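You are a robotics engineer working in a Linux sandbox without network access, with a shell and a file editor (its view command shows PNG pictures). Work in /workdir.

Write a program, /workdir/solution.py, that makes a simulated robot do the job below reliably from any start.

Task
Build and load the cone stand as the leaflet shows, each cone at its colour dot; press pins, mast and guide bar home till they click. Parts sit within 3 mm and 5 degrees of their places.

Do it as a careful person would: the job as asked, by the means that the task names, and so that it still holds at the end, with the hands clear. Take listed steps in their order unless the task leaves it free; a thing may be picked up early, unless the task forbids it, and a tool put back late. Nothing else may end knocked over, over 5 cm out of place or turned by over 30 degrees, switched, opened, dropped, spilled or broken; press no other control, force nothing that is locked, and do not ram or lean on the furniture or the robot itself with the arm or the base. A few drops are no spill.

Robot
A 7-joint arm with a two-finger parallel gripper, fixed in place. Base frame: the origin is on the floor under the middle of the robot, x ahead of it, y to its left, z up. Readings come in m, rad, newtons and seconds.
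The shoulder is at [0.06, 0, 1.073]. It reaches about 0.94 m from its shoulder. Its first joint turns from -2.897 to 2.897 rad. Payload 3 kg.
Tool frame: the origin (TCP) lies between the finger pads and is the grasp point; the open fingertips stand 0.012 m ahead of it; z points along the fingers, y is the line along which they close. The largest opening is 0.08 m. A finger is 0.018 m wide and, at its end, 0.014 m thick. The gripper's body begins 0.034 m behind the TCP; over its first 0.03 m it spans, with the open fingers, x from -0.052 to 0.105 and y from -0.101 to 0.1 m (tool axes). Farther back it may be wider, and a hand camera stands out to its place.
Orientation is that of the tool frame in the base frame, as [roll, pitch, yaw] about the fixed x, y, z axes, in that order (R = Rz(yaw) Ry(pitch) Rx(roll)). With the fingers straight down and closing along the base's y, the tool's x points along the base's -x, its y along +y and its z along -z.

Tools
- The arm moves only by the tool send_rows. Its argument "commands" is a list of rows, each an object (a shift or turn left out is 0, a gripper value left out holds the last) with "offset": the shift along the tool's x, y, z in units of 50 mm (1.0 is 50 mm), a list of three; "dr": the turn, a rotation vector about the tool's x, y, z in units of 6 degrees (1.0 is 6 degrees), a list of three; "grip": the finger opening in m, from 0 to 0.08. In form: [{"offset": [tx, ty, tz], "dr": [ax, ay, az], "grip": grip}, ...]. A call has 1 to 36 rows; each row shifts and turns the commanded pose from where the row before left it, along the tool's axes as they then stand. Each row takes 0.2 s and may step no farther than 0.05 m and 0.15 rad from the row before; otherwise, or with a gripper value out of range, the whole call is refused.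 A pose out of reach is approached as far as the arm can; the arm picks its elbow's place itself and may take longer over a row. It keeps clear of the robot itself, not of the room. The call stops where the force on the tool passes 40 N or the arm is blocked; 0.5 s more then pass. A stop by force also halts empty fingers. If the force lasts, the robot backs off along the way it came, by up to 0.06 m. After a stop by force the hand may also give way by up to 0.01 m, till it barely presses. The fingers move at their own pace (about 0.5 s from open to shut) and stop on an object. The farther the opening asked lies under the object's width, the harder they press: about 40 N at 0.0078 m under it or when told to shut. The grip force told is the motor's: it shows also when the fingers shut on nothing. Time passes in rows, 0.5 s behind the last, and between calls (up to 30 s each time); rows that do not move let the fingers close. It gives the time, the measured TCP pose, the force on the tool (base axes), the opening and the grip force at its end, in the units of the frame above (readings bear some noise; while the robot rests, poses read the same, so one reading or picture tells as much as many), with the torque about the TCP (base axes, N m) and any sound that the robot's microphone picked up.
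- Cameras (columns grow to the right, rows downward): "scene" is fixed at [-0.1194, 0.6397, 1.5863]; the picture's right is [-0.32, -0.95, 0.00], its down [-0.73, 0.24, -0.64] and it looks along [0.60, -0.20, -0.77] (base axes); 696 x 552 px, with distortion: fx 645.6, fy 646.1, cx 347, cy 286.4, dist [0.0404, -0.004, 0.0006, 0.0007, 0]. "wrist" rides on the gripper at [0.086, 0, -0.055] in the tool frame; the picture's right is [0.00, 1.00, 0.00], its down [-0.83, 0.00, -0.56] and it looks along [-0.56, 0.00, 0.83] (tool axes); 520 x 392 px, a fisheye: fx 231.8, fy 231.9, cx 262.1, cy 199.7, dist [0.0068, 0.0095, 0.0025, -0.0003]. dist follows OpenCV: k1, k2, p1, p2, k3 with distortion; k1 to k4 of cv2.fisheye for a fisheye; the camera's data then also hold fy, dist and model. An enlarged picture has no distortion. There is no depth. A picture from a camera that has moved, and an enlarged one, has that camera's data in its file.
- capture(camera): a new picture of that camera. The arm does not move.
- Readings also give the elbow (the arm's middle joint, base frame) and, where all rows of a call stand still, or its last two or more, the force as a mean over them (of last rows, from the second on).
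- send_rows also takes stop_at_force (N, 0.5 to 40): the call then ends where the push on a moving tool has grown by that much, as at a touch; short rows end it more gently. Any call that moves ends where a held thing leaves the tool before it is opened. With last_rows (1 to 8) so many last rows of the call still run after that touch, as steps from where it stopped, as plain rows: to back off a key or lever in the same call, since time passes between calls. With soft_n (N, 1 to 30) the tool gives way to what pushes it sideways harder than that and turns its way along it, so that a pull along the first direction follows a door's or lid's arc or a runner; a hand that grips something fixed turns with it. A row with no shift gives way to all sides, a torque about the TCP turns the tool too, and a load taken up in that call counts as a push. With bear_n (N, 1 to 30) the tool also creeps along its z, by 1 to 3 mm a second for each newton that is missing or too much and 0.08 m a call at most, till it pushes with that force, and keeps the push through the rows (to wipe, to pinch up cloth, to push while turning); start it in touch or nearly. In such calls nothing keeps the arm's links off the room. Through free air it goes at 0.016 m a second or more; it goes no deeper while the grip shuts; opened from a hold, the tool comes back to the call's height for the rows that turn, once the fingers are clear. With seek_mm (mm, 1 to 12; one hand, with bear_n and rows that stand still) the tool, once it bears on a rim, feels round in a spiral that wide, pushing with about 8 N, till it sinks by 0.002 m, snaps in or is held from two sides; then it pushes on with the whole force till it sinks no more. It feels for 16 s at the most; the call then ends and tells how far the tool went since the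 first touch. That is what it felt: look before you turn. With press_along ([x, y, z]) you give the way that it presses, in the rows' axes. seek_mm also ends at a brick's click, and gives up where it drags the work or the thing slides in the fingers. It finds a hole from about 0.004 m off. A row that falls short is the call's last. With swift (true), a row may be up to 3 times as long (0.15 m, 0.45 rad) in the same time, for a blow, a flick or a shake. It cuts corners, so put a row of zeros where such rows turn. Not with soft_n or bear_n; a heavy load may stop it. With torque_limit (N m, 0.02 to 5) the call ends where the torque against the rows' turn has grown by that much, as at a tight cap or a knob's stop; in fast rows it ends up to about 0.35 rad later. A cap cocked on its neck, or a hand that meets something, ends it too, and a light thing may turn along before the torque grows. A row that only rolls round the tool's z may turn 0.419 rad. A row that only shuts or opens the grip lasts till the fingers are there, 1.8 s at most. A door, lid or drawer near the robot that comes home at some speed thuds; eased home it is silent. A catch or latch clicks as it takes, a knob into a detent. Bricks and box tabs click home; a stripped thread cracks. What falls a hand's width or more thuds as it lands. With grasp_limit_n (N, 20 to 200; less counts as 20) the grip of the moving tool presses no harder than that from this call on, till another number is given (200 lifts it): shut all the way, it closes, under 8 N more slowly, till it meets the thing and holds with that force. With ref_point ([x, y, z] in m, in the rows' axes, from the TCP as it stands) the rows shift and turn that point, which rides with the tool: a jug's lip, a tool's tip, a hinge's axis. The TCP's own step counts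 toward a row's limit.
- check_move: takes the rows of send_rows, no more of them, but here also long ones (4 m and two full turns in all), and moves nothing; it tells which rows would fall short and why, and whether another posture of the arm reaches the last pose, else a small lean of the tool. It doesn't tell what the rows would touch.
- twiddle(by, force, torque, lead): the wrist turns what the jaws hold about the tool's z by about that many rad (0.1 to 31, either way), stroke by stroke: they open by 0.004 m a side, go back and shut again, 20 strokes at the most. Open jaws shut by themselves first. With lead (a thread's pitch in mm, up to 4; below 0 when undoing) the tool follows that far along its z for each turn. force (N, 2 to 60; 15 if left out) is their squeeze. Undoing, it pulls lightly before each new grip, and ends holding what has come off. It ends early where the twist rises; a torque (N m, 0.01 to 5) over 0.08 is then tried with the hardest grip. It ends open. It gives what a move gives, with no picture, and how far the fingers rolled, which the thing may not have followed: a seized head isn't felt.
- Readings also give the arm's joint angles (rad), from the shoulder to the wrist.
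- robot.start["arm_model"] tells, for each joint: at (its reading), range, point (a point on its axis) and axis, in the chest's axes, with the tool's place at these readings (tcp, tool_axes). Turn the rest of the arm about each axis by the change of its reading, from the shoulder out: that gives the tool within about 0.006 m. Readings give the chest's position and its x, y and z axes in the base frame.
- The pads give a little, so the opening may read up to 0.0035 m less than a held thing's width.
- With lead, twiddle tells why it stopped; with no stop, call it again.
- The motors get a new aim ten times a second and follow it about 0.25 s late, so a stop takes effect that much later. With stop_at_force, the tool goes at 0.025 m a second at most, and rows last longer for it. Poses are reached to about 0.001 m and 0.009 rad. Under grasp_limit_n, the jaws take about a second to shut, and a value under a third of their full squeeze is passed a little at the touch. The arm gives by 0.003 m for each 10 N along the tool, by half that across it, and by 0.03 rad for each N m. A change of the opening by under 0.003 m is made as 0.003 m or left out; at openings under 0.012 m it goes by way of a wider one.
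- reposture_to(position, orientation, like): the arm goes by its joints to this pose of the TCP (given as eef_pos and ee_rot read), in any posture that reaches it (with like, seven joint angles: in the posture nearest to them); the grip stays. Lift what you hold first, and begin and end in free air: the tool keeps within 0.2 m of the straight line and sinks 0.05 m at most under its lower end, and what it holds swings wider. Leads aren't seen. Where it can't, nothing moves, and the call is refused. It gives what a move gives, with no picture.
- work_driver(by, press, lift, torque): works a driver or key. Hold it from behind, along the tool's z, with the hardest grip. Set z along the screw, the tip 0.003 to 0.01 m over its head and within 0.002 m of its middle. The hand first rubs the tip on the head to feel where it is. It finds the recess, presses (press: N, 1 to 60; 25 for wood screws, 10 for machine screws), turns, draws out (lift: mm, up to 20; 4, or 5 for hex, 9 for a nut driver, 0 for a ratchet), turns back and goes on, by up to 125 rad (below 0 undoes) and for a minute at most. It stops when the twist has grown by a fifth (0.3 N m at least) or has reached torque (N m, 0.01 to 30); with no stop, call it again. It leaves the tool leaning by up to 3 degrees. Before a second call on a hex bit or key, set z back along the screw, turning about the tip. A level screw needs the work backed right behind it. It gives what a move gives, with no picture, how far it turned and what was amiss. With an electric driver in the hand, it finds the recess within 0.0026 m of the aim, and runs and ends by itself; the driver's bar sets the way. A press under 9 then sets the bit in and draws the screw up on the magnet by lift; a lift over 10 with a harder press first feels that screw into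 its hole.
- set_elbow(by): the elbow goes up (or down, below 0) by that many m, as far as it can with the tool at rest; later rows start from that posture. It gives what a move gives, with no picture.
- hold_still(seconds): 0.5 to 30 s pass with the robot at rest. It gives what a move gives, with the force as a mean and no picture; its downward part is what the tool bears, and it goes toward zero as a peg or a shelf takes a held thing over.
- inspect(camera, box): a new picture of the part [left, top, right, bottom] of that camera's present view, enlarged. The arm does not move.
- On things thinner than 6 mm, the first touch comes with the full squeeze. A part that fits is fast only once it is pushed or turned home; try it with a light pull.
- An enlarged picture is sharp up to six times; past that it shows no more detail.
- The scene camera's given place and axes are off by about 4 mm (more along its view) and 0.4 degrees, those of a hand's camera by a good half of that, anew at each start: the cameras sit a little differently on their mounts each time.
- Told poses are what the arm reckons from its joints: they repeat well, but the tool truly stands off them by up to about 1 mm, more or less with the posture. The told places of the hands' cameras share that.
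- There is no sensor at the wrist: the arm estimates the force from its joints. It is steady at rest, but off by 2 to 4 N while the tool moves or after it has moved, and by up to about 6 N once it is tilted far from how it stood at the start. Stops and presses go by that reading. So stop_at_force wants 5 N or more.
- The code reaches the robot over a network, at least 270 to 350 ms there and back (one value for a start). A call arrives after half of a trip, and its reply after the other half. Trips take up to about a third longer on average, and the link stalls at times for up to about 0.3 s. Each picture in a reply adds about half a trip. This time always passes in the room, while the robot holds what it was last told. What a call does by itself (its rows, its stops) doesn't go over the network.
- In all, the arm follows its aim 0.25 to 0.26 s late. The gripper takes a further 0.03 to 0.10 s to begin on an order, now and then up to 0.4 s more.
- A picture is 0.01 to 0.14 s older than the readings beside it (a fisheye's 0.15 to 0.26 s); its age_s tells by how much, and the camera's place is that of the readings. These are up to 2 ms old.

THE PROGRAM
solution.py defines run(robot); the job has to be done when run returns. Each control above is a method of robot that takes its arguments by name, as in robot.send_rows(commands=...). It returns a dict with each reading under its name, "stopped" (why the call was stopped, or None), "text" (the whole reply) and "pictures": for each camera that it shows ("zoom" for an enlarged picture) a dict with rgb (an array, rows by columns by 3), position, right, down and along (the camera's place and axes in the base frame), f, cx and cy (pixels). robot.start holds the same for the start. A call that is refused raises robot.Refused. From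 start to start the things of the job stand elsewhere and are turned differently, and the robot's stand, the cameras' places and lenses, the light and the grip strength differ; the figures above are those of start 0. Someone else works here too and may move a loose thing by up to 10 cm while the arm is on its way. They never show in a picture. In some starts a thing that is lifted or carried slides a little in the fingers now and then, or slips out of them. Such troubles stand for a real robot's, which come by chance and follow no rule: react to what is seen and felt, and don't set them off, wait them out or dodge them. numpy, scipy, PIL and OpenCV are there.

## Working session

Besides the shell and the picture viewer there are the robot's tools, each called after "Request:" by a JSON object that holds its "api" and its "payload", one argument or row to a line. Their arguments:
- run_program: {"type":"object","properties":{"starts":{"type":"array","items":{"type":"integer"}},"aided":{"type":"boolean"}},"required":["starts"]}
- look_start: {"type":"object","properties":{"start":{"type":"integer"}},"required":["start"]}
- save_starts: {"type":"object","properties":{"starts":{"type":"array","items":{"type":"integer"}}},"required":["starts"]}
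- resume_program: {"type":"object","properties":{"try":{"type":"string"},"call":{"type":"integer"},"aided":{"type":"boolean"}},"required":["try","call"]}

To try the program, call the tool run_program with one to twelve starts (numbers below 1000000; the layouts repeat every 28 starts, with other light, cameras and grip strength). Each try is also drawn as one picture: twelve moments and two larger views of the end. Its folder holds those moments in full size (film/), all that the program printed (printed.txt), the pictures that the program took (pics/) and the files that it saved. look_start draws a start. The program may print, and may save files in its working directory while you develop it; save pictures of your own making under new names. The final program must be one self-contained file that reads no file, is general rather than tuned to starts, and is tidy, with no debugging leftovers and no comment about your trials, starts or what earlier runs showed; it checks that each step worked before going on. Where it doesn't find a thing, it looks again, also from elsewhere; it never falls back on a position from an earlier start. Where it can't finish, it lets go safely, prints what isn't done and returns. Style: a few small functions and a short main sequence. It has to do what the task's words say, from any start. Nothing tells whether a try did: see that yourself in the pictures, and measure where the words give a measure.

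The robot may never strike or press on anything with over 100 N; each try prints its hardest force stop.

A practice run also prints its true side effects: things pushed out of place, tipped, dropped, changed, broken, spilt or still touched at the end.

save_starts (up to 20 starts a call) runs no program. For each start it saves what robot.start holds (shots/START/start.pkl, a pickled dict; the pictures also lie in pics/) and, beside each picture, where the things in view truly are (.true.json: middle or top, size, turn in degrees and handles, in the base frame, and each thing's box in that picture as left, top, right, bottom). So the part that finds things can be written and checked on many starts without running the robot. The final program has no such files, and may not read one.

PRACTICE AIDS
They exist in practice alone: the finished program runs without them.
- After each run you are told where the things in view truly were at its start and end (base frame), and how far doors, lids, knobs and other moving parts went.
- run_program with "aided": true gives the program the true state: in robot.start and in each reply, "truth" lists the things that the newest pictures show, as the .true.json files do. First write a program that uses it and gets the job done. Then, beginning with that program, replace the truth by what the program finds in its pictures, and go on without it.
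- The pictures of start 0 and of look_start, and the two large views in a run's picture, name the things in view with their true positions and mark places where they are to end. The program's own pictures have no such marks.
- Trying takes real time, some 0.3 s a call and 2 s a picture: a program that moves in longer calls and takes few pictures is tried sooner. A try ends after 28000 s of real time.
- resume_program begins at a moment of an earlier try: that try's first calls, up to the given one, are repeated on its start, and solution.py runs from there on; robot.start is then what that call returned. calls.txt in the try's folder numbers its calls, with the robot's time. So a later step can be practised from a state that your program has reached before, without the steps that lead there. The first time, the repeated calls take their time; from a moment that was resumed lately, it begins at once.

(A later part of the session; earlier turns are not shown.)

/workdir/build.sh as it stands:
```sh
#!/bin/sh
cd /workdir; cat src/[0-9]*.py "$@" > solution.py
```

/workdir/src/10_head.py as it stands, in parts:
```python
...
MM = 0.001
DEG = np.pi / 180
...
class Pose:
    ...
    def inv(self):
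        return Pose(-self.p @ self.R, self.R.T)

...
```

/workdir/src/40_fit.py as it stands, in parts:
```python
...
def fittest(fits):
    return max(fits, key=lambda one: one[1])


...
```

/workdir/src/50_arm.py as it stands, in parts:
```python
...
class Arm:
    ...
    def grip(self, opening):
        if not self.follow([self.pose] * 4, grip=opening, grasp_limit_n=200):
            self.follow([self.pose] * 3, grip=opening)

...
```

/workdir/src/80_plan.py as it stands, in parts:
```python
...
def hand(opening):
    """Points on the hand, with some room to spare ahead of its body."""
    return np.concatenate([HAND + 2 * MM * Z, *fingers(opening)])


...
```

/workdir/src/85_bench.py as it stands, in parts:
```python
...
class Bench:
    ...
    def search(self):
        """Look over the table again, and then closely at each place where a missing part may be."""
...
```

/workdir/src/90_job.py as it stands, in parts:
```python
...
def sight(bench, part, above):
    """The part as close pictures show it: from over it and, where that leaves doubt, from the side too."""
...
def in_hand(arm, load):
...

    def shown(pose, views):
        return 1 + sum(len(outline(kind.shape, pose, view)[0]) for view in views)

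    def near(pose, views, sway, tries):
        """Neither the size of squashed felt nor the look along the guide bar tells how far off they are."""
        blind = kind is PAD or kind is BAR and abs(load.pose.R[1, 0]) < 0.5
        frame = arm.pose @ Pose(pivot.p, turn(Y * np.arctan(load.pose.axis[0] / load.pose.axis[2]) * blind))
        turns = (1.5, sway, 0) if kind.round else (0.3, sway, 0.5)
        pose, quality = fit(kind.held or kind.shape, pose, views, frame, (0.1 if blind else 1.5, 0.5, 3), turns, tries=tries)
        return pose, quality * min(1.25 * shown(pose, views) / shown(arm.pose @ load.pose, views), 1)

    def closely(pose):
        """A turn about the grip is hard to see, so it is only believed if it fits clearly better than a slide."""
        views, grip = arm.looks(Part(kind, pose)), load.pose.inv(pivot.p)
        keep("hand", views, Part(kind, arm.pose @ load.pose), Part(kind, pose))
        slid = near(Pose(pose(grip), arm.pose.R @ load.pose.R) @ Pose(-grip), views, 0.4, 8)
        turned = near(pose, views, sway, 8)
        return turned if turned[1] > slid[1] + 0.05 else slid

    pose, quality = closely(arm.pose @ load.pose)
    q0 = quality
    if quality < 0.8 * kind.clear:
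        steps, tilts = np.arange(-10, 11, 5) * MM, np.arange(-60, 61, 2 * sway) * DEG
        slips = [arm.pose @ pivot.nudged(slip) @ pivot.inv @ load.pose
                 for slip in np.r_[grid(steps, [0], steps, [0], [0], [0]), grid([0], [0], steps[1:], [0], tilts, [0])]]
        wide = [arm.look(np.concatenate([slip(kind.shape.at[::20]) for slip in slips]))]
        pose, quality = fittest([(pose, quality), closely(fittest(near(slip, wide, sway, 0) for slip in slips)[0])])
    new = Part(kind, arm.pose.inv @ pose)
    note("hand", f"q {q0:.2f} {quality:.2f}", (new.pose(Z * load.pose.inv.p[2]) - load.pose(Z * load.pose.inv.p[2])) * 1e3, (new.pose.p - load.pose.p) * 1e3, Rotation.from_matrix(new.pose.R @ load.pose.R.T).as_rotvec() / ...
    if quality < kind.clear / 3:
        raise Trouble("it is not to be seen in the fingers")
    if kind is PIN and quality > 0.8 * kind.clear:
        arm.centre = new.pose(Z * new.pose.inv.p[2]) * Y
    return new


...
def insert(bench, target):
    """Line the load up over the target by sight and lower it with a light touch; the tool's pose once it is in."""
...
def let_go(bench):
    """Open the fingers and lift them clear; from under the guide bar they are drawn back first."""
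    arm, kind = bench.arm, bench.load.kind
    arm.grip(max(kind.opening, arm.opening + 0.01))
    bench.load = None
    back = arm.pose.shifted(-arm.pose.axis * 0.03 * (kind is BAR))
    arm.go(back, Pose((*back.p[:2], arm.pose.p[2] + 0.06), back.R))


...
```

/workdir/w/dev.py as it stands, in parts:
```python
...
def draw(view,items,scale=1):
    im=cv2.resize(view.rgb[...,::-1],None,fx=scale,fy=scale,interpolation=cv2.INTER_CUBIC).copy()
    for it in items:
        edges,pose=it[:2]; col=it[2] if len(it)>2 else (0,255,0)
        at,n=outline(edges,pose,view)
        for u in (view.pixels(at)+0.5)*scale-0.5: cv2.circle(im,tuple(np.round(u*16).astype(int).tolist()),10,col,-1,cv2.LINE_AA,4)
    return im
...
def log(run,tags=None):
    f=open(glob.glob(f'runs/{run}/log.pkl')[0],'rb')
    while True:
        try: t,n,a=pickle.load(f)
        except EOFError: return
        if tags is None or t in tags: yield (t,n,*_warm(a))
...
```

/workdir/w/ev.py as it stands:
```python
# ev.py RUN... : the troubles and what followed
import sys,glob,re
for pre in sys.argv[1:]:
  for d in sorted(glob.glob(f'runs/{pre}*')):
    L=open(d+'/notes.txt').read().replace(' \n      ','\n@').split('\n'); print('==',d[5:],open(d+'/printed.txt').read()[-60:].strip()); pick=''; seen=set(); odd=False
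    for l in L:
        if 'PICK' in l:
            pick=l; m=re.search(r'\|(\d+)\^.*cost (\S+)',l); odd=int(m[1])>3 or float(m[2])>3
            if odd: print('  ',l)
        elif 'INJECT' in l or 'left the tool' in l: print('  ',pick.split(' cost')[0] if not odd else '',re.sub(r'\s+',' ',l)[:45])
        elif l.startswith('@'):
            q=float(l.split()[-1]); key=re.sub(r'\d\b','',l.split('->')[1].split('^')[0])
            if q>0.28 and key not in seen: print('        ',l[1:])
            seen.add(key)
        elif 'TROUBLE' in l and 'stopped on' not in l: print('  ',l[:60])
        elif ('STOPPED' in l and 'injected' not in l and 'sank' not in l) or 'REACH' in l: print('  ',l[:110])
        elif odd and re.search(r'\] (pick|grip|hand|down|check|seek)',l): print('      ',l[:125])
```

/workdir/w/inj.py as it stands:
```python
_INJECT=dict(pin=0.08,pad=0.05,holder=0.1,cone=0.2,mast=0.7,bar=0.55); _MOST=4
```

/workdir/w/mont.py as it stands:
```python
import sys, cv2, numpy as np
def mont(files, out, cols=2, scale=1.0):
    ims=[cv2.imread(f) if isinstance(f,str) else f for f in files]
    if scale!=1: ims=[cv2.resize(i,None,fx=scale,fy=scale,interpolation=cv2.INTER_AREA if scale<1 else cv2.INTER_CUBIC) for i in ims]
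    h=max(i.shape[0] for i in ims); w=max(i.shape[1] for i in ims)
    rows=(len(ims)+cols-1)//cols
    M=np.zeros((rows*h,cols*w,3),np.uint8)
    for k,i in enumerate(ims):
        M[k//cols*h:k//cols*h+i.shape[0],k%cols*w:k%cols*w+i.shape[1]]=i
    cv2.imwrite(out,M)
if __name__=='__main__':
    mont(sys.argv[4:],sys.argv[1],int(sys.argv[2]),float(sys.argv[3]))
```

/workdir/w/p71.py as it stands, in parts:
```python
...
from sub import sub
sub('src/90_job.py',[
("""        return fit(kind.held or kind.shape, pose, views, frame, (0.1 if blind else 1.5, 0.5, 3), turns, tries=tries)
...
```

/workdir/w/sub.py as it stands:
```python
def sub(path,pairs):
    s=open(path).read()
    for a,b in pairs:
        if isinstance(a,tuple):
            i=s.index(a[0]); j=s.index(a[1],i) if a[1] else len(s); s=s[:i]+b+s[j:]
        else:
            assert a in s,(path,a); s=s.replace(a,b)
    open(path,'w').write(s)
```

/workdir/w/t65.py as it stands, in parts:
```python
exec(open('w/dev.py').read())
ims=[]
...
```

```bash
cd /workdir; python3 w/ev.py 042 | cut -c1-150
```

```text
== 042_start140 The stand is built and loaded.
   [113] PICK felt(236,128,-11|0^120) [118] STOPPED stopped in row 3: the held thin
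   [129] PICK felt(328,128,-11|0^132) [134] STOPPED stopped in row 4: the held thin
   [129] PICK felt(328,128,-11|0^132) [140] STOPPED stopped in row 4: the held thin
   [154] TROUBLE it is no longer where it was
         hold(50,-70,-12|0^0) -> hold(48,-69,-2|0^101) 0.74
== 042_start142 The stand is built and loaded.
   [108] PICK felt(236,38,-11|0^163) [113] STOPPED stopped in row 3: the held thin
   [123] PICK felt(328,129,-11|0^-174) [128] STOPPED stopped in row 2: the held thin
   [138] PICK felt(236,129,-11|0^164) [143] STOPPED stopped in row 4: the held thin
   [198] PICK hold(82,-166,-8|18^-102) cost 1.43 rise 0 -146 26
       [200] pick q 0.51 [-0.3  0.9  1.5] 0.5428
       [203] grip 0.0306 36.9 [-0.1  0.2  0.5]
       [205] hand q 0.57 0.57 [0.1 0.1 0.1] [0.1 0.  0.1] [ 0.3 -0.  -0. ] 0.0306 36.8
       [208] down 7.8 of 7.8 [-0.1  0. ] [-2.1, 1.8, 0.5] False 105 10
       [211] check q 0.50 [-0.3 -0.5  1. ] [ 0.3 -0.4 57.3]
== 042_start143 The stand is built and loaded.
   [87] PICK felt(328,38,-11|0^105) [92] STOPPED stopped in row 4: the held thing
   [177] PICK hold(285,-160,-7|21^-91) cost 0.76 rise 0 75 12
       [179] pick q 0.54 [-1.  -0.2  1.4] 0.6312
       [182] grip 0.0308 32.4 [-0.3  0.1  0.3]
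       [184] hand q 0.54 0.54 [ 0.2  0.1 -0.3] [ 0.1 -0.1 -0.3] [ 0.5 -0.2 -0. ] 0.0308 32.5
       [186] down 4.5 of 4.7 [ 0.5 -0. ] [2.9, 1.6, 3.4] False 165 10
       [189] check q 0.49 [ 0.6 -0.3  0.7] [ 0.2  0.1 57.3]
== 042_start144 The stand is built and loaded.
   [86] PICK felt(328,39,-11|0^61) [91] STOPPED stopped in row 3: the held thing
   [102] PICK felt(236,39,-11|0^-176) [107] STOPPED stopped in row 4: the held thin
   [116] PICK felt(328,129,-11|0^-154) [121] STOPPED stopped in row 4: the held thin
   [133] PICK felt(235,129,-11|0^-23) [138] STOPPED stopped in row 3: the held thin
   [197] PICK guid(-29,136,-0|6^0) cost 0.61 rise 0 -180 6
       [204] pick q 0.34 [-0.1 -2.8  0.5] 6.4546
       [207] grip 0.0153 39.4 [ 0.   0.1 -0.5]
       [211] hand q 0.46 0.46 [ 1.4  0.2 -0.1] [ 1.5  0.1 -0.1] [0.3 0.2 0.1] 0.0153 38.7
       [217] check q 0.33 [ 0.7 -0.4 -0.4] [-0.2 -0.5 57.3]
== 042_start145 The stand is built and loaded.
   [95] PICK felt(328,38,-11|0^101) [100] STOPPED stopped in row 3: the held thin
   [123] PICK felt(236,129,-11|0^-174) [128] STOPPED stopped in row 2: the held thin
   [139] PICK felt(328,129,-11|0^115) [149] STOPPED stopped in row 4: the held thin
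   [139] PICK felt(328,129,-11|0^115) [155] STOPPED stopped in row 4: the held thin
   [204] PICK mast(166,128,83|0^163) cost 5.67 rise 0 179 60
       [207] pick q 0.75 [-0.9  1.6 -0.4] 1.1953
       [210] grip 0.008 30.3 [ 0.4 -1.  -0.2]
       [213] hand q 0.84 0.84 [ 2.6 -0.1 -1. ] [ 0.5 -0.3 -4.6] [-0.1 -1.2  0.1] 0.008 31.1
       [219] check q 0.59 [-2.5  2.4 -0.2] [ 40.4 -40.6  -0.2]
   [309] PICK mast(267,-58,-16|90^135) cost 2.09 rise 8 135 1
       [312] pick q 0.58 [ 1.2 -1.   0.1] 0.5938
       [315] grip 0.0073 31.8 [-0.1 -0.2 -3.1]
       [318] hand q 0.66 0.66 [-0.4 -0.2  0.9] [-0.4 -0.1  1. ] [ 0.  0. -0.] 0.0073 30.6
       [324] check q 0.59 [ 2.2 -1.5  0.5] [-41.1 -39.9  -0.2]
   [324] PICK mast(-239,30,-16|90^44) cost 4.86 rise 11 -136 45
       [328] pick q 0.56 [-0.1  1.   0.5] 0.3676
       [331] grip 0.0074 30.8 [-0.1  0.1 -3.4]
       [334] hand q 0.55 0.55 [-2.7 -0.1  1.2] [-7.3 -0.3  5.7] [ 0.3 -1.9  0.2] 0.0074 30.9
       [339] down 1.0 of 0.0 [ 0.7 -0.3] [0.4, 1.2, 1.8] False -180 43
       [345] check q 0.53 [-0.2  0.1  0.9] [-0.   0.2 57.3]
== 042_start146 The stand is built and loaded.
   [86] PICK felt(328,38,-11|0^125) [91] STOPPED stopped in row 3: the held thing
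   [86] PICK felt(328,38,-11|0^125) [97] STOPPED stopped in row 4: the held thing
   [110] PICK felt(236,38,-11|0^157) [115] STOPPED stopped in row 4: the held thin
   [210] PICK guid(-30,136,-1|4^-0) cost 0.59 rise 0 180 4
       [217] pick q 0.39 [-0.4 -2.   1.3] 3.9551
       [220] grip 0.0155 32.2 [ 0.3 -0.6 -0.1]
       [224] hand q 0.53 0.53 [-0.2 -0.1  0.7] [-0.1  0.3  0.7] [-1.   0.1 -0.3] 0.0155 31.5
       [230] check q 0.33 [-1.   0.1 -0.1] [ 0.  -1.1 57.3]
== 042_start147 The stand is built and loaded.
   [92] PICK felt(328,39,-11|0^81) [97] STOPPED stopped in row 2: the held thing
   [108] PICK felt(236,38,-11|0^117) [113] STOPPED stopped in row 4: the held thin
   [108] PICK felt(236,38,-11|0^117) [119] STOPPED stopped in row 2: the held thin
   [132] PICK felt(328,128,-11|0^-163) [137] STOPPED stopped in row 4: the held thin
   [147] PICK felt(235,128,-11|0^-59) [152] STOPPED stopped in row 2: the held thin
   [218] PICK guid(-29,135,-1|5^-0) cost 0.20 rise 0 180 5
       [225] pick q 0.37 [-1.3 -0.9  1.1] 5.7907
       [228] grip 0.0154 27.9 [0.  0.5 0. ]
       [232] hand q 0.50 0.50 [ 0.2 -0.1  4.4] [0.3 0.  4.4] [-0.3  0.3  0.1] 0.0151 28.2
       [238] check q 0.39 [-0.1 -0.3 -0.6] [ 0.  -0.4 57.3]
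== 042_start148 The stand is built and loaded.
   [87] PICK felt(328,38,-11|0^91) [92] STOPPED stopped in row 4: the held thing
   [128] PICK felt(328,128,-11|0^109) [133] STOPPED stopped in row 4: the held thin
   [144] PICK felt(236,128,-11|0^114) [149] STOPPED stopped in row 3: the held thin
   [196] PICK hold(431,-115,-16|99^-9) cost 4.95 rise 3 -9 49
       [198] pick q 0.65 [-1.1  1.5  0.4] 1.1646
       [201] grip 0.0311 28.1 [ 0.3 -0.2  0.5]
       [204] hand q 0.57 0.57 [-0.3  0.2 -0.4] [-0.4 -0.1 -0.3] [ 0.9 -0.3  0. ] 0.0311 28.1
       [207] down 0.7 of 0.0 [-0.1 -0.3] [-0.2, 0.2, -1.3] False 180 50
       [210] check q 0.54 [0.2 0.2 0.9] [-0.   0.2 57.3]
   [210] PICK guid(-26,136,-0|6^-0) cost 0.21 rise 0 180 6
       [217] pick q 0.37 [-4.4 -2.2  1.3] 6.669
       [220] grip 0.0155 27.8 [-0.4  0.1  0.5]
       [224] hand q 0.44 0.44 [0.6 0.3 0.1] [0.7 0.  0.1] [ 0.7  0.1 -0.1] 0.0155 28.2
       [230] check q 0.38 [ 0.5  0.3 -0.7] [ 0.  -0.2 57.3]
== 042_start151 The stand is built and loaded.
   [84] PICK felt(328,38,-11|0^149) [89] STOPPED stopped in row 3: the held thing
   [97] PICK felt(236,38,-11|0^-172) [102] STOPPED stopped in row 3: the held thin
   [112] PICK felt(327,128,-11|0^150) [117] STOPPED stopped in row 3: the held thin
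   [125] PICK felt(236,128,-11|0^-101) [130] STOPPED stopped in row 1: the held thin
   [194] PICK guid(-29,136,-0|6^0) cost 0.21 rise 0 -180 6
       [201] pick q 0.46 [-1.1 -1.9  0.7] 6.1543
       [204] grip 0.0152 43.7 [ 0.  -0.1  0.5]
       [208] hand q 0.48 0.48 [ 0.6 -0.  -0.2] [ 0.5 -0.  -0.2] [ 0.  -0.2 -0. ] 0.0152 43.8
       [214] check q 0.39 [-0.5 -0.1 -0.4] [ 0.4 -0.8 57.3]
   [299] PICK guid(240,-90,-1|0^0) [310] STOPPED stopped in row 12: the held thi
== 042_start152 The stand is built and loaded.
   [91] PICK felt(328,39,-11|0^146) [96] STOPPED stopped in row 4: the held thing
   [107] PICK felt(236,38,-11|0^147) [112] STOPPED stopped in row 4: the held thin
   [122] PICK felt(235,129,-11|0^179) [127] STOPPED stopped in row 3: the held thin
   [229] TROUBLE it is not where it was put
         guid(240,-90,-1|0^-0) -> guid(239,-60,-15|102^-0) 0.35
   [279] PICK guid(239,-60,-15|102^0) cost 5.51 rise 6 90 22
       [286] pick q 0.40 [ 0.8 -0.5 -0.8] 0.343
       [289] grip 0.0191 39.8 [-0.5 -0.5 -0.1]
       [295] hand q 0.22 0.22 [-0.8  0.2  0.1] [-0.8  0.2  0. ] [ 0.3  0.5 -0.2] 0.0191 40.4
       [301] check q 0.35 [-1.8 -0.6  0.9] [ 39.8 -39.5 -11.7]
   [379] PICK guid(208,-30,-15|102^45) cost 9.74 rise 11 -45 57
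       [387] pick q 0.31 [ 0.4  0.2 -0.6] 0.7738
       [390] grip 0.0197 39.5 [-0.8 -0.5 -2.3]
       [397] hand q 0.26 0.32 [-2.4  0.3 -7.7] [-3.   0.3 -7.3] [  0.  -24.    0.2] 0.0197 39.4
       [400] hand q 0.47 0.47 [-0.1  0.1  0.2] [-0.1  0.1  0.2] [0.  0.1 0.2] 0.0197 40.2
       [402] down 20.2 of 0.0 [-0.2  0.3] [2.7, 2.3, -4.1] False 91 21
       [405] hand q 0.49 0.49 [-3.   0.   0.4] [-3.   0.   0.4] [ 0.  -0.1 -0. ] 0.0197 39.8
       [410] down 25.2 of 0.0 [-0.3  0.8] [0.4, -0.1, 1.7] False 91 21
       [413] hand q 0.48 0.48 [-3.2 -0.1  0.8] [-3.2 -0.1  0.8] [-0.3 -0.2 -0. ] 0.0197 40.2
       [415] down 25.6 of 0.0 [0.  0.4] [-0.8, 0.0, 0.5] False 90 21
   [415] TROUBLE it does not go in
         guid(208,-30,-15|102^45) -> guid(211,-34,-15|101^45) 0.35
   [462] PICK guid(211,-34,-15|101^45) cost 9.25 rise 10 -45 56
       [470] pick q 0.32 [-0.7 -0.9  0.3] 0.4323
       [473] grip 0.0197 39.9 [ 0.1 -0.  -2.6]
       [480] hand q 0.27 0.31 [-2.6 -0.2 -7.6] [-3.1 -0.2 -7.2] [ -0.2 -24.2   0. ] 0.0197 39.9
       [483] hand q 0.45 0.45 [ 1.5  0.  -0.5] [ 1.5 -0.  -0.5] [-0.1 -0.  -0.1] 0.0197 40.0
       [488] down 19.3 of 0.0 [ 0.3 -1.3] [-1.9, -0.8, 0.8] False 90 21
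       [491] hand q 0.44 0.44 [-1.7  0.7  0.7] [-1.7  0.8  0.7] [ 0.2 -0.1  0.1] 0.0197 40.1
       [496] down 19.3 of 0.0 [-0.   0.3] [0.5, -0.3, 1.4] False 90 21
       [499] hand q 0.47 0.47 [-3.3 -0.2  1.3] [-3.3 -0.2  1.3] [-0.1  0.1  0. ] 0.0197 39.7
       [504] down 26.1 of 0.0 [ 0.4 -0.4] [0.1, -1.7, 4.5] False 90 21
   [504] TROUBLE it does not go in
         guid(219,-36,-15|2^45) -> guid(212,-37,-16|99^45) 0.31
   [551] PICK guid(212,-37,-15|101^45) cost 9.21 rise 10 -45 56
       [559] pick q 0.33 [-0.9 -1.   0.7] 0.1875
       [562] grip 0.0197 39.8 [-0.5  0.5 -2.7]
       [569] hand q 0.27 0.32 [-2.9  0.  -6.7] [-3.3  0.  -6.5] [ -0.2 -24.1  -0. ] 0.0197 39.9
       [572] hand q 0.46 0.46 [-2.4  0.3  1. ] [-2.4  0.3  1. ] [ 0.2 -0.   0.1] 0.0197 39.8
       [577] down 26.0 of 0.0 [-0.7  0. ] [1.6, -0.4, 2.6] False 90 21
       [580] hand q 0.42 0.42 [-0.  -0.2 -0.2] [-0.  -0.2 -0.2] [-0.2 -0.1  0.2] 0.0197 40.0
       [585] down 25.4 of 0.0 [-0.2  0.2] [0.3, -0.3, 4.4] False 90 21
       [588] hand q 0.49 0.49 [-0.8  0.5 -0.1] [-0.8  0.5 -0.1] [-0.3  0.   0.4] 0.0197 40.0
       [591] down 25.8 of 0.0 [-0.3  0.6] [1.2, -0.3, 2.5] False 91 21
   [591] TROUBLE it does not go in
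         guid(212,-37,-15|101^45) -> guid(213,-42,-15|101^45) 0.35
   [646] PICK guid(213,-42,-15|101^45) cost 9.17 rise 10 -45 56
       [654] pick q 0.33 [-0.8 -1.1  0.6] 0.2866
       [657] grip 0.0197 40.1 [ 0.4 -0.2 -2.7]
       [664] hand q 0.24 0.24 [-1.5  0.1  0.6] [-1.5  0.1  0.5] [-0.2  0.5  0.3] 0.0197 39.9
       [669] down 2.1 of 0.0 [0.4 0.7] [-0.3, 2.2, 0.4] False 90 46
       [672] check q 0.38 [0.1 0.9 0.7] [-0.  -2.6 57.2]
```

```bash
cd /workdir; awk -F'[][]' '$2>=205 && $2<=232' runs/042_start152/notes.txt | cut -c1-200; echo; awk -F'[][]' '$2>=299' runs/042_start151/notes.txt | cut -c1-200; cat > w/t70.py <<'E'
exec(open('w/dev.py').read())
ims=[]
for t,n,vs,a,b in log('042_start152',['hand','check','pick']):
    if (t=='hand' and n in (394,397,400)) or 205<n<232:
        print(t,n,len(vs))
        for v in vs[:2]:
            im=draw(v,[(a.kind.shape,a.pose,(0,0,255)),(b.kind.shape,b.pose)]); cv2.putText(im,f'{t} {n}',(5,20),0,0.7,(255,255,0),2); ims.append(im)
mont(ims[:12],'w/a.png',4,0.8)
E
python3 w/t70.py
```

```text
[207] down 3.8 of 3.9 [-0.  -0.3] [-0.5, 0.6, 1.6] False 90 1
[210] check q 0.52 [-0.1  0.2 -0.3] [ 0.1 -0.2 57.3]
[210] PICK guid(-8,153,-1|0^13) cost 2.28 rise 0 13 10
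[213] doubt q 0.42
[217] pick q 0.40 [-0.7 -1.   0.1] 0.9369
[220] grip 0.0154 40.5 [-0.3 -0.   0.9]
[223] hand q 0.42 0.42 [-1.2  0.7  1.7] [-1.3  0.5  1.7] [ 0.5 -0.2  0. ] 0.0151 40.3
[229] check q 0.03 [0.6 3.1 0. ] [-0.8 -1.3 57.3]
[229] TROUBLE it is not where it was put

[299] check q 0.71 [-0.6 -0.1 -0.2] [-0.1  0.  57.3]
[299] PICK guid(240,-90,-1|0^0) cost 0.58 rise 0 0 0
[302] doubt q 0.47
[306] pick q 0.42 [ 0.2 -0.1 -0.1] 0.6695
[309] grip 0.0152 43.9 [-0.1  0.3 -0.2]
[310]   STOPPED stopped in row 12: the held thing left the tool; the commanded pose is now the measured one
[310]   HEARD thud
[310] TROUBLE the arm was stopped on its way
[352] found 
[352] PICK guid(228,-83,-1|0^10) cost 0.56 rise 0 10 0
[355] doubt q 0.47
[361] pick q 0.42 [ 0.1  0.2 -0.2] 0.7102
[364] grip 0.0152 43.7 [-0.5 -0.7  0.5]
[367] hand q 0.48 0.48 [ 0.  -0.  -0.1] [-0.  -0.2 -0.1] [ 0.6 -0.1 -0.1] 0.0152 44.6
[372] down 0.5 of 0.0 [-0.1  0.4] [2.3, -3.3, 3.3] False 180 1
[373] press [ 0.3  0.2 -0.1] [0.6, -4.0, 7.9] False
[374] press [ 0.3  0.2 -0.2] [1.0, -5.9, 13.2] False
[375]   HEARD snap
[375] press [ 0.2 -0.2 -1.1] [0.4, -5.7, 16.8] True
[379] check q 0.40 [ 0.6 -0.2 -0.5] [-0.4  0.  57.3]
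check 210 1
pick 217 4
hand 223 2
check 229 1
hand 394 2
hand 397 2
hand 400 2
```

View /workdir/w/a.png

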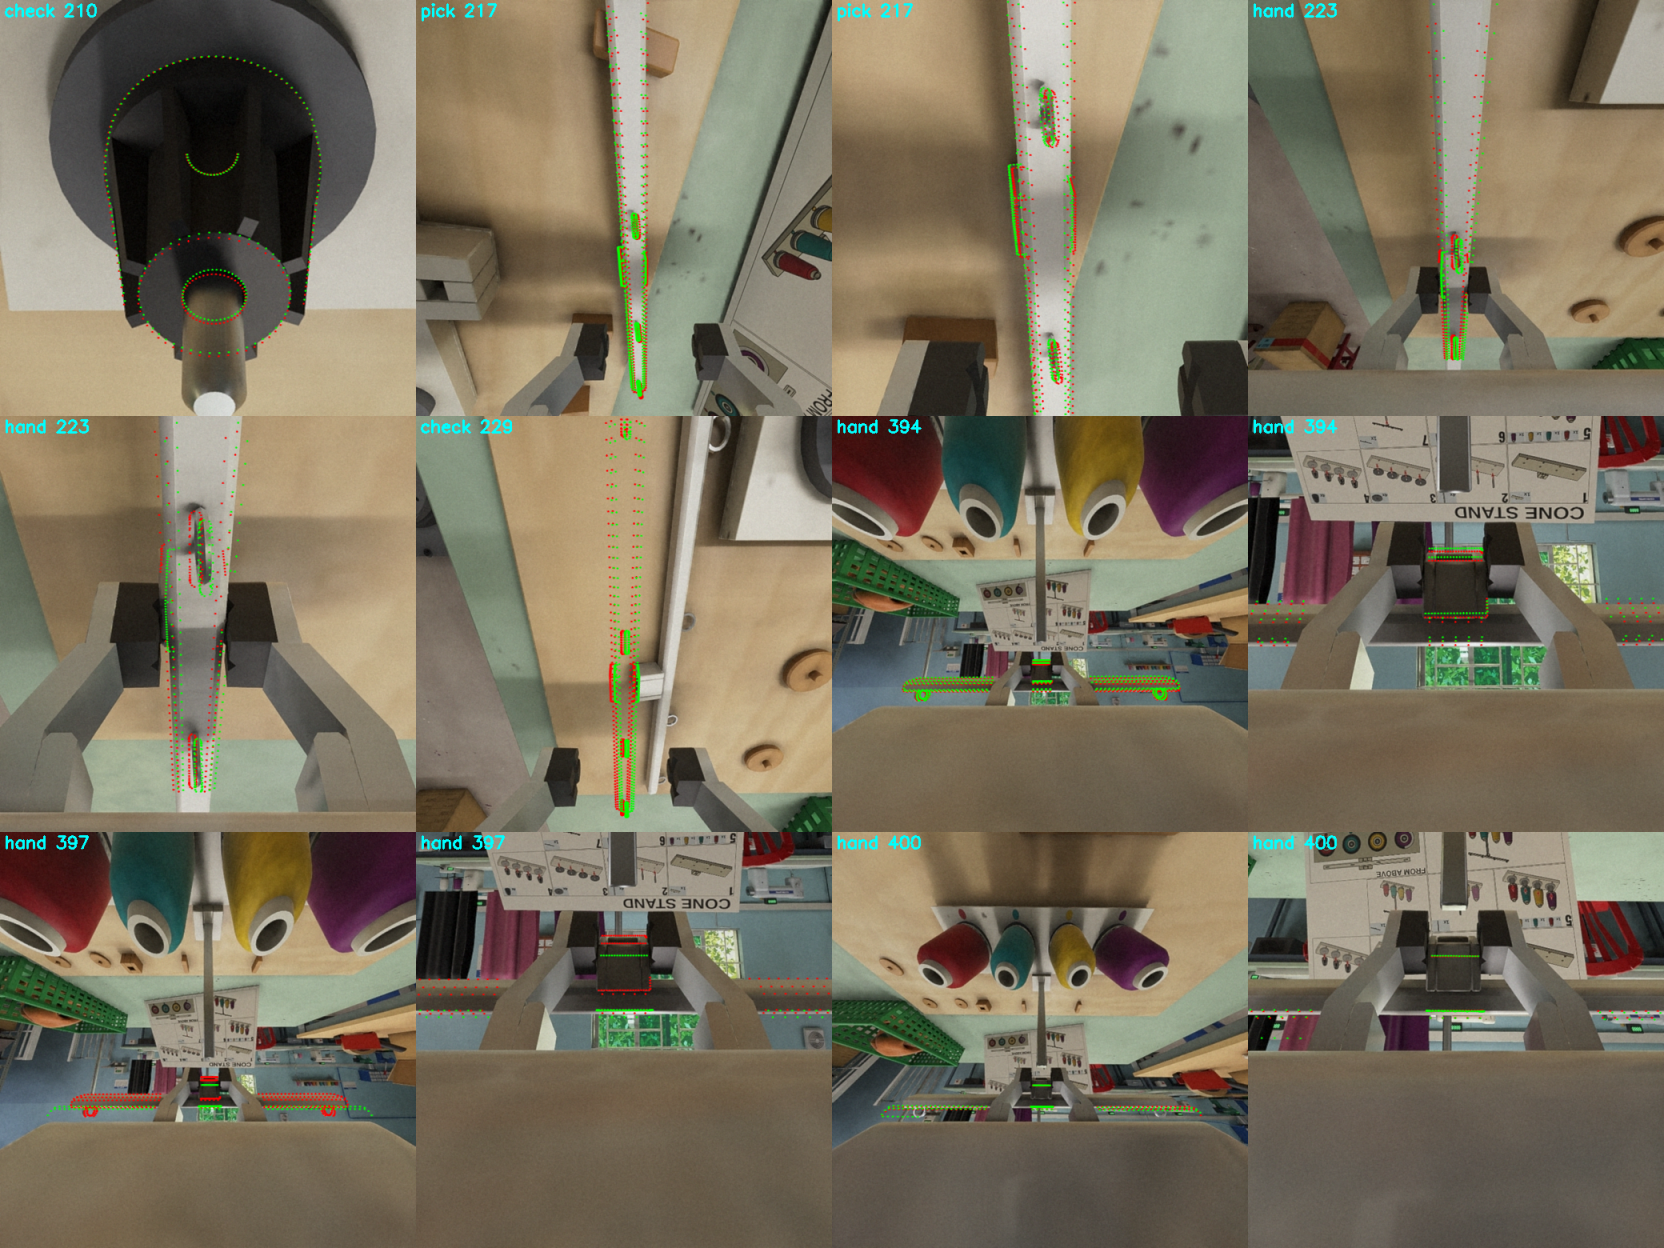

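```bash
cd /workdir; cat > w/t72.py <<'E'
exec(open('w/dev.py').read())
run,a,b=sys.argv[1],int(sys.argv[2]),int(sys.argv[3])
base=next(log(run,['state']))[7]
for x in log(run,['q','truth']):
    if a<=x[1]<=b:
        if x[0]=='q': 
            R=Rotation.from_euler('xyz',x[5]).as_matrix()
            print(x[1],x[2],np.round(base.inv(x[4])*1e3,1),np.round(base.inv.R@R[:,2]/DEG,1),x[6],x[7],x[8])
        else:
            for t in eval(x[2]):
                if 'bar' in t['name']: print('      ',np.round(base.inv(t['centre'])*1e3,1),t.get('tilt'))
E
python3 w/t72.py 042_start152 220 229; sed -n '221,231p' runs/042_start152/calls.txt | cut -c1-330; python3 w/t72.py 042_start151 204 214; grep -n "not where" runs/035_start69/notes.txt
```

```text
220 send_rows [ -8.7 151.6  -0.5] [ -3.1   9.6 -56.4] 0.0154 40.5 400.0
221 send_rows [239.6 -91.8  18.9] [  0.1   0.  -57.3] 0.0151 40.3 406.1
224 send_rows [239.9 -91.   19.9] [ -0.4   0.5 -57.3] 0.0151 39.9 408.8
225 send_rows [238.9 -90.9  -0.2] [ -0.4   0.5 -57.3] 0.0151 40.2 410.6
226 send_rows [238.9 -90.9  -0.2] [ -0.4   0.5 -57.3] 0.0151 39.9 411.8
227 send_rows [238.6 -90.7   0.4] [ -0.4   0.5 -57.3] 0.0391 0.1 413.6
228 send_rows [238.4 -90.5  60.4] [ -0.4   0.5 -57.3] 0.0391 0.0 415.2
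221 406.1 s send_rows
222 406.4 s inspect
223 406.9 s inspect
224 408.8 s send_rows
225 410.6 s send_rows
226 411.8 s send_rows
227 413.6 s send_rows
228 415.2 s send_rows
229 415.5 s inspect
230 420.3 s send_rows
231 420.6 s capture
204 send_rows [-31.7 133.3   0.2] [ -0.    0.  -57.3] 0.0152 43.7 376.6
205 send_rows [239.2 -91.4 149.6] [ -0.1  -0.1 -57.3] 0.0152 44.0 384.7
206 send_rows [238.9 -91.2  19.6] [ -0.1  -0.1 -57.3] 0.0152 43.8 386.5
209 send_rows [238.8 -91.3  16.5] [ -0.1  -0.1 -57.3] 0.0152 43.9 389.2
210 send_rows [238.3 -91.1  -1.8] [ -0.1  -0.1 -57.3] 0.0152 43.4 391.2
211 send_rows [238.4 -91.1  -1.8] [ -0.1  -0.1 -57.3] 0.0152 44.8 392.4
212 send_rows [238.4 -91.   -1.8] [ -0.1  -0.1 -57.3] 0.0394 0.1 394.2
213 send_rows [238.7 -91.2  58.4] [ -0.1   0.  -57.3] 0.0394 0.0 395.8
97:[210] TROUBLE it is not where it was put
```

```bash
cd /workdir; cp solution.py w/last_dev.py; cat > solution.py <<'E'
def bar(r):
    return [(t['centre'],t.get('tilt')) for t in r.get('truth',[]) if 'bar' in t['name']]
def run(robot):
    print('held',robot.start.get('ft_force'),robot.start.get('torque'))
    r=robot.send_rows(commands=[{'grip':0.039},{},{},{}],grasp_limit_n=200); print('open',r['stopped'],r.get('heard'),r['gripper_width'])
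    r=robot.capture(camera='wrist'); print(bar(r))
    r=robot.hold_still(seconds=1)
    r=robot.capture(camera='wrist'); print(bar(r))
    r=robot.send_rows(commands=[{'offset':[0,0,-0.6]},{},{'offset':[0,0,-0.6]},{}]); print(r['stopped'],r.get('heard'))
    r=robot.capture(camera='wrist'); print(bar(r))
E
```

```text
(no output)
```

Request:
{"api": "resume_program", "payload": {
  "try": "042_start152",
  "call": 226,
  "aided": true
}}

```text
start 152: the program ran to its end; ended at 418 s after 6 calls; force stops 0; side effects: none; picture: runs/043_start152/film.png
truly, at the start (base frame, m): felt pad middle [0.739, 0.414, 0.76], turned -45.0 degrees; cone holder middle [0.468, 0.369, 0.769], turned -122.0 degrees; overlock cone middle [0.19, 0.716, 0.804], turned 134.0 degrees; felt pad middle [0.804, 0.349, 0.76], turned -45.0 degrees; cone holder middle [0.61, 0.225, 0.769], turned 75.0 degrees; overlock cone middle [0.351, 0.663, 0.804], turned 14.0 degrees; felt pad middle [0.675, 0.35, 0.76], turned -45.0 degrees; cone holder middle [0.643, 0.289, 0.769], turned -2.0 degrees; overlock cone middle [0.263, 0.569, 0.804], turned -168.0 degrees; felt pad middle [0.74, 0.285, 0.76], turned -45.0 degrees; cone holder middle [0.676, 0.185, 0.769], turned 80.0 degrees; overlock cone middle [0.367, 0.771, 0.804], turned 113.0 degrees; spool pin middle [0.315, 0.513, 0.791], turned -45.0 degrees; spool pin middle [0.35, 0.477, 0.791], turned -45.0 degrees; spool pin middle [0.385, 0.442, 0.791], turned -45.0 degrees; spool pin middle [0.421, 0.407, 0.791], turned -45.0 degrees
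truly, at the end (base frame, m): felt pad middle [0.509, 0.461, 0.775], turned 1.0 degrees; cone holder middle [0.455, 0.516, 0.799], turned -85.0 degrees; overlock cone middle [0.19, 0.716, 0.804], turned 134.0 degrees; felt pad middle [0.564, 0.406, 0.775], turned 18.0 degrees; cone holder middle [0.565, 0.407, 0.799], turned 91.0 degrees; overlock cone middle [0.351, 0.663, 0.804], turned 14.0 degrees; felt pad middle [0.454, 0.516, 0.775], turned 3.0 degrees; cone holder middle [0.399, 0.572, 0.799], turned 46.0 degrees; overlock cone middle [0.263, 0.569, 0.804], turned -168.0 degrees; felt pad middle [0.4, 0.572, 0.775], turned 20.0 degrees; cone holder middle [0.509, 0.462, 0.799], turned 143.0 degrees; overlock cone middle [0.367, 0.771, 0.804], turned 113.0 degrees; spool pin middle [0.565, 0.406, 0.798], turned -77.0 degrees; spool pin middle [0.509, 0.461, 0.798], turned -58.0 degrees; spool pin middle [0.454, 0.516, 0.798], turned -44.0 degrees; spool pin middle [0.399, 0.572, 0.798], turned -24.0 degrees
held [0.1, 0.2, -0.5] [-0.13, -0.1, 0.26]
open None None 0.0391
[]
[]
None None
[]
```

```bash
cd /workdir; ls runs/043_start152/pics; python3 - <<'E'
import sys,glob,cv2
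sys.path.insert(0,'w')
from mont import mont
mont([cv2.imread(f) for f in sorted(glob.glob('runs/043_start152/pics/*wrist.png'))[-3:]],'w/a.png',3,1)
E
```

```text
267_wrist.json
267_wrist.png
269_wrist.json
269_wrist.png
272_wrist.json
272_wrist.png
```

View /workdir/w/a.png

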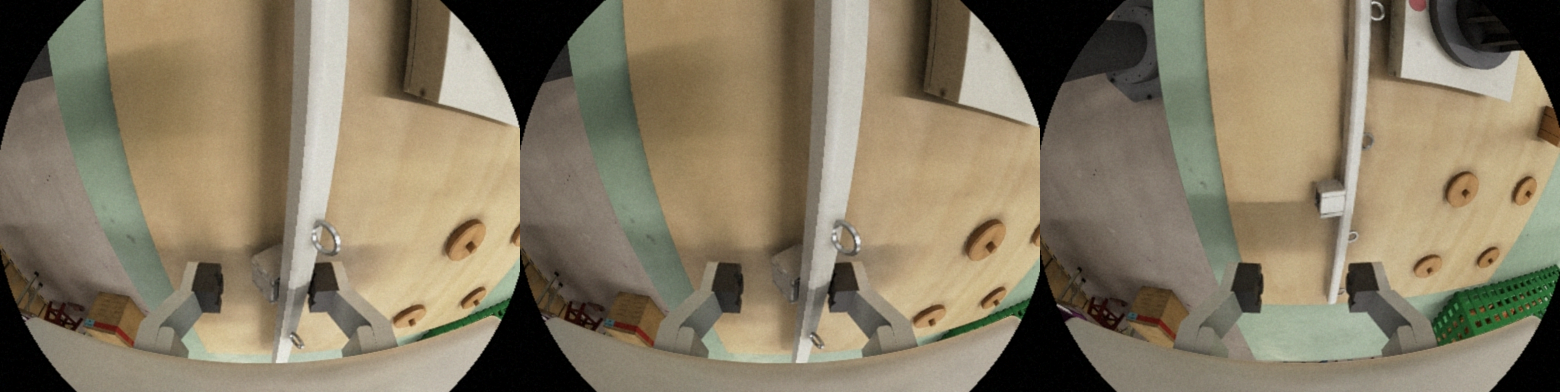

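```bash
cd /workdir; cat > solution.py <<'E'
def run(robot):
    r=robot.send_rows(commands=[{'grip':0.0151+0.004},{},{},{}],grasp_limit_n=200); print('open',r['stopped'],r.get('heard'),r['gripper_width'],r['gripper_force'])
    r=robot.capture(camera='wrist')
    r=robot.send_rows(commands=[{'grip':0.039},{},{},{}],grasp_limit_n=200); print('open',r['stopped'],r.get('heard'),r['gripper_width'])
    r=robot.capture(camera='wrist')
    r=robot.send_rows(commands=[{'offset':[0,0,-0.6]},{},{'offset':[0,0,-0.6]},{}]); print(r['stopped'],r.get('heard'))
    r=robot.capture(camera='wrist')
E
```

```text
(no output)
```

Request:
{"api": "resume_program", "payload": {
  "try": "042_start152",
  "call": 226,
  "aided": true
}}

```text
start 152: the program ran to its end; ended at 418 s after 6 calls; force stops 0; side effects: none; picture: runs/044_start152/film.png
truly, at the start (base frame, m): felt pad middle [0.739, 0.414, 0.76], turned -45.0 degrees; cone holder middle [0.468, 0.369, 0.769], turned -122.0 degrees; overlock cone middle [0.19, 0.716, 0.804], turned 134.0 degrees; felt pad middle [0.804, 0.349, 0.76], turned -45.0 degrees; cone holder middle [0.61, 0.225, 0.769], turned 75.0 degrees; overlock cone middle [0.351, 0.663, 0.804], turned 14.0 degrees; felt pad middle [0.675, 0.35, 0.76], turned -45.0 degrees; cone holder middle [0.643, 0.289, 0.769], turned -2.0 degrees; overlock cone middle [0.263, 0.569, 0.804], turned -168.0 degrees; felt pad middle [0.74, 0.285, 0.76], turned -45.0 degrees; cone holder middle [0.676, 0.185, 0.769], turned 80.0 degrees; overlock cone middle [0.367, 0.771, 0.804], turned 113.0 degrees; spool pin middle [0.315, 0.513, 0.791], turned -45.0 degrees; spool pin middle [0.35, 0.477, 0.791], turned -45.0 degrees; spool pin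 middle [0.385, 0.442, 0.791], turned -45.0 degrees; spool pin middle [0.421, 0.407, 0.791], turned -45.0 degrees
truly, at the end (base frame, m): felt pad middle [0.509, 0.461, 0.775], turned 1.0 degrees; cone holder middle [0.455, 0.516, 0.799], turned -85.0 degrees; overlock cone middle [0.19, 0.716, 0.804], turned 134.0 degrees; felt pad middle [0.564, 0.406, 0.775], turned 18.0 degrees; cone holder middle [0.565, 0.407, 0.799], turned 91.0 degrees; overlock cone middle [0.351, 0.663, 0.804], turned 14.0 degrees; felt pad middle [0.454, 0.516, 0.775], turned 3.0 degrees; cone holder middle [0.399, 0.572, 0.799], turned 46.0 degrees; overlock cone middle [0.263, 0.569, 0.804], turned -168.0 degrees; felt pad middle [0.4, 0.572, 0.775], turned 20.0 degrees; cone holder middle [0.509, 0.462, 0.799], turned 143.0 degrees; overlock cone middle [0.367, 0.771, 0.804], turned 113.0 degrees; spool pin middle [0.565, 0.406, 0.798], turned -77.0 degrees; spool pin middle [0.509, 0.462, 0.798], turned -58.0 degrees; spool pin middle [0.454, 0.516, 0.798], turned -44.0 degrees; spool pin middle [0.399, 0.572, 0.798], turned -24.0 degrees
open None None 0.0191 0.2
open None None 0.0391
None None
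```

```bash
cd /workdir; python3 - <<'E'
import sys,glob,cv2
sys.path.insert(0,'w')
from mont import mont
mont([cv2.imread(f) for f in sorted(glob.glob('runs/044_start152/pics/*wrist.png'))[-3:]],'w/a.png',3,1)
E
```

```text
(no output)
```

View /workdir/w/a.png

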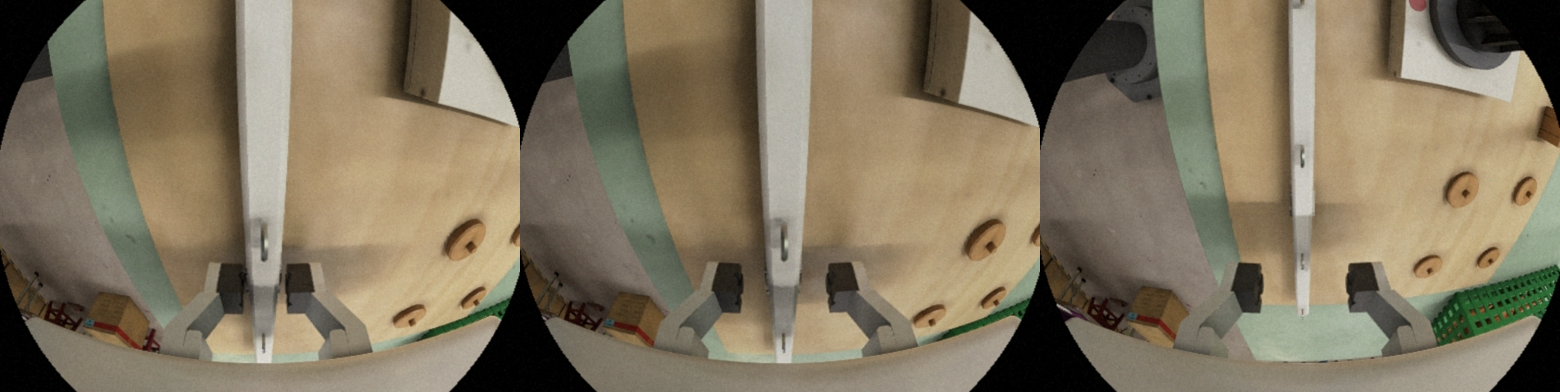

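```bash
cd /workdir; cat > w/p72.py <<'E'
import sys; sys.path.insert(0,'w')
from sub import sub
sub('src/90_job.py',[
('''    """Open the fingers and lift them clear; from under the guide bar they are drawn back first."""
    arm, kind = bench.arm, bench.load.kind
    arm.grip(max(kind.opening, arm.opening + 0.01))
''','''    """Ease the grip so that the part can settle, open and lift clear.  From the guide bar the fingers draw back first."""
    arm, kind = bench.arm, bench.load.kind
    for opening in (arm.opening + 4 * MM, max(kind.opening, arm.opening + 0.01)):
        arm.grip(min(opening, 0.08))
'''),
("min(1.25 * shown(pose, views)","min(1.1 * shown(pose, views)"),
("""        pose, quality = fittest([(pose, quality), closely(fittest(near(slip, wide, sway, 0) for slip in slips)[0])])
""","""        other = closely(fittest(near(slip, wide, sway, 0) for slip in slips)[0])
        pose, quality = other if other[1] > quality + 0.06 else (pose, quality)
"""),
])
E
python3 w/p72.py
cat > w/t73.py <<'E'
# how often the wider in-hand search changed the answer
import glob,re
for f in sorted(glob.glob('runs/0[3-4]*/notes.txt')):
    last=''
    for l in open(f):
        if ' PICK ' in l: last=l.split()[2]
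        m=re.search(r'hand q (\S+) (\S+) ',l)
        if m and f[5:8]>='035' and float(m[2])>float(m[1])+0.015: print(f[5:17],last,l.strip()[:110])
E
python3 w/t73.py
```

```text
035_start67/ felt(235,129,-11|0^-101) [172] hand q 0.44 0.53 [-2.1  1.2  1.9] [-2.3  1.1  1.9] [ 0.4 -0.9  0.1] 0.0511 0.9
035_start86/ felt(235,128,-11|0^-153) [231] hand q 0.47 0.53 [-1.9  0.7  0.9] [-2.1  0.7  0.9] [ 0.2 -1.   0. ] 0.051 2.0
036_start114 felt(328,128,-11|0^116) [252] hand q 0.48 0.55 [ 1.9 -0.  -1.8] [ 2.1 -0.  -1.8] [0.1 1.  0. ] 0.0522 1.9
036_start85/ red(-355,161,23|0^-83) [346] hand q 0.30 0.40 [-8.5 -0.1  1.8] [-9.   0.5  2.4] [-0.7 -0.5  0. ] 0.0459 28.6
037_start113 red(-310,75,2|95^-146) [468] hand q 0.45 0.47 [-0.5 -0.7  1.1] [-0.4  1.7  1. ] [-2.9  0.1 -0.2] 0.0439 28.0
037_start118 purp(-471,-79,-7|96^-174) [752] hand q 0.40 0.48 [ 0.3 -0.1  0.1] [ 0.3  0.6 -0.5] [-4.9  0.4  0.5] 0.0449 37.5
037_start122 pin(36,-1,4|90^-147) [188] hand q 0.39 0.50 [-2.9  0.3  3.1] [-2.8  0.1  1.1] [ -4.2 -11.1   0.4] 0.0065 36.8
037_start122 pin(36,-1,4|90^-147) [192] hand q 0.52 0.54 [ 1.3 -0.3 -0.8] [ 1.3 -0.3 -0.7] [-0.8  0.7 -0. ] 0.0065 36.5
040_start119 guid(211,-31,-15|101^46) [569] hand q 0.29 0.38 [ -8.8   1.2 -19.2] [ -8.7   1.2 -19.2] [-0.1  0.8  0.7] 0.0198 41.9
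040_start119 guid(213,-34,-15|101^-134) [652] hand q 0.30 0.41 [-1.9 -0.1 -8.2] [-2.6 -0.1 -7.7] [  0.1 -23.2   0.2] 0.0198 42.1
040_start119 guid(217,-38,-14|92^-134) [742] hand q 0.30 0.32 [-0.9  0.8 -0.2] [-0.9  0.8 -0.1] [-0.  -0.3  0.4] 0.0198 42.1
042_start142 felt(328,129,-11|0^-174) [133] hand q 0.46 0.57 [-1.2  0.1  1.1] [-1.2  0.1  1.1] [ 0.  -0.4 -0. ] 0.051 1.3
042_start142 felt(236,129,-11|0^164) [148] hand q 0.44 0.53 [-1.3  0.1  1.6] [-1.4  0.1  1.6] [-0.1 -0.6 -0. ] 0.051 2.6
042_start145 felt(236,129,-11|0^-174) [133] hand q 0.47 0.56 [-1.8 -0.1  1.4] [-1.8 -0.1  1.4] [ 0.2 -0.4 -0. ] 0.0505 2.3
042_start146 felt(328,38,-11|0^125) [102] hand q 0.38 0.59 [-2.2  0.1 -0.2] [-2.3  0.  -0.2] [ 0.3 -0.4  0. ] 0.0508 1.7
042_start146 felt(328,128,-11|0^128) [132] hand q 0.45 0.49 [ 1.1 -0.1 -0.1] [ 1.1 -0.1 -0.1] [ 0.3  0.1 -0. ] 0.0524 1.8
042_start147 felt(236,38,-11|0^117) [124] hand q 0.43 0.49 [-2.4 -0.   1.9] [-2.5  0.   1.9] [-0.  -0.8 -0. ] 0.05 3.0
042_start147 felt(235,128,-11|0^-59) [157] hand q 0.40 0.52 [-1.1 -0.1  1.1] [-1.1 -0.   1.1] [-0.3 -0.3 -0. ] 0.0516 1.7
042_start151 felt(236,128,-11|0^-101) [135] hand q 0.46 0.55 [-1.3 -0.   1.4] [-1.4 -0.1  1.4] [ 0.3 -0.6 -0. ] 0.0507 1.7
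042_start152 felt(236,38,-11|0^147) [117] hand q 0.48 0.59 [-1.2  0.   1.5] [-1.3 -0.   1.5] [ 0.2 -0.5  0. ] 0.0513 1.5
042_start152 guid(208,-30,-15|102^45) [397] hand q 0.26 0.32 [-2.4  0.3 -7.7] [-3.   0.3 -7.3] [  0.  -24.    0.2] 0.0197 39.4
042_start152 guid(211,-34,-15|101^45) [480] hand q 0.27 0.31 [-2.6 -0.2 -7.6] [-3.1 -0.2 -7.2] [ -0.2 -24.2   0. ] 0.0197 39.9
042_start152 guid(212,-37,-15|101^45) [569] hand q 0.27 0.32 [-2.9  0.  -6.7] [-3.3  0.  -6.5] [ -0.2 -24.1  -0. ] 0.0197 39.9
```

```bash
cd /workdir; cat > w/p73.py <<'E'
import sys; sys.path.insert(0,'w')
from sub import sub
sub('src/90_job.py',[
("min(1.1 * shown(pose, views) / shown(arm.pose @ load.pose, views), 1)","min(1.1 * shown(pose, views) / shown(arm.pose @ load.pose, views), 1) ** 2"),
("""        other = closely(fittest(near(slip, wide, sway, 0) for slip in slips)[0])
        pose, quality = other if other[1] > quality + 0.06 else (pose, quality)
""","""        pose, quality = fittest([(pose, quality), closely(fittest(near(slip, wide, sway, 0) for slip in slips)[0])])
"""),
("""    def shown(pose, views):
""","""    def shown(pose, views):
        \"\"\"How much of the outline is in sight.  A pose must not win by hiding most of it behind the hand.\"\"\"
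"""),
])
E
python3 w/p73.py; cp -r src old/src_044
cat > w/final.py <<'E'
# final.py : the tidy build, without the development lines
import glob,re
text=''.join(open(f).read() for f in sorted(glob.glob('src/[0-9]*.py')))
lines=[l for l in text.split('\n') if not re.match(r'\s*(note\(|keep\(|q0 = |close = list\(close\))',l)]
open('solution.py','w').write('\n'.join(lines).rstrip()+'\n')
E
python3 w/final.py; python3 -m pyflakes solution.py 2>&1 | head; python3 -c "import ast;ast.parse(open('solution.py').read())"; awk 'length>130{print FILENAME":"FNR": "length}' solution.py; wc solution.py
cat > w/t74.py <<'E'
# true end state of runs: cone and pad offsets from their pins
exec(open('w/dev.py').read())
for pre in sys.argv[1:]:
  for d in sorted(glob.glob(f'runs/{pre}*')):
    import os
    print(d, os.listdir(d)); break
E
python3 w/t74.py 042
```

```text
python3.13: No module named pyflakes
solution.py:632: 131
solution.py:1085: 134
solution.py:1525: 142
 1633 10548 82188 solution.py
runs/042_start140 ['film', 'calls.txt', 'solution.py', 'notes.txt', 'printed.txt', 'pics', 'log.pkl', 'film.png']
```

```bash
cd /workdir; echo '_INJECT=dict(pin=0.1,pad=0.08,holder=0.08,cone=0.2,mast=0.7,bar=0.3); _MOST=3' > w/inj.py; ./build.sh w/dbg.py w/inj.py
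```

```text
(no output)
```

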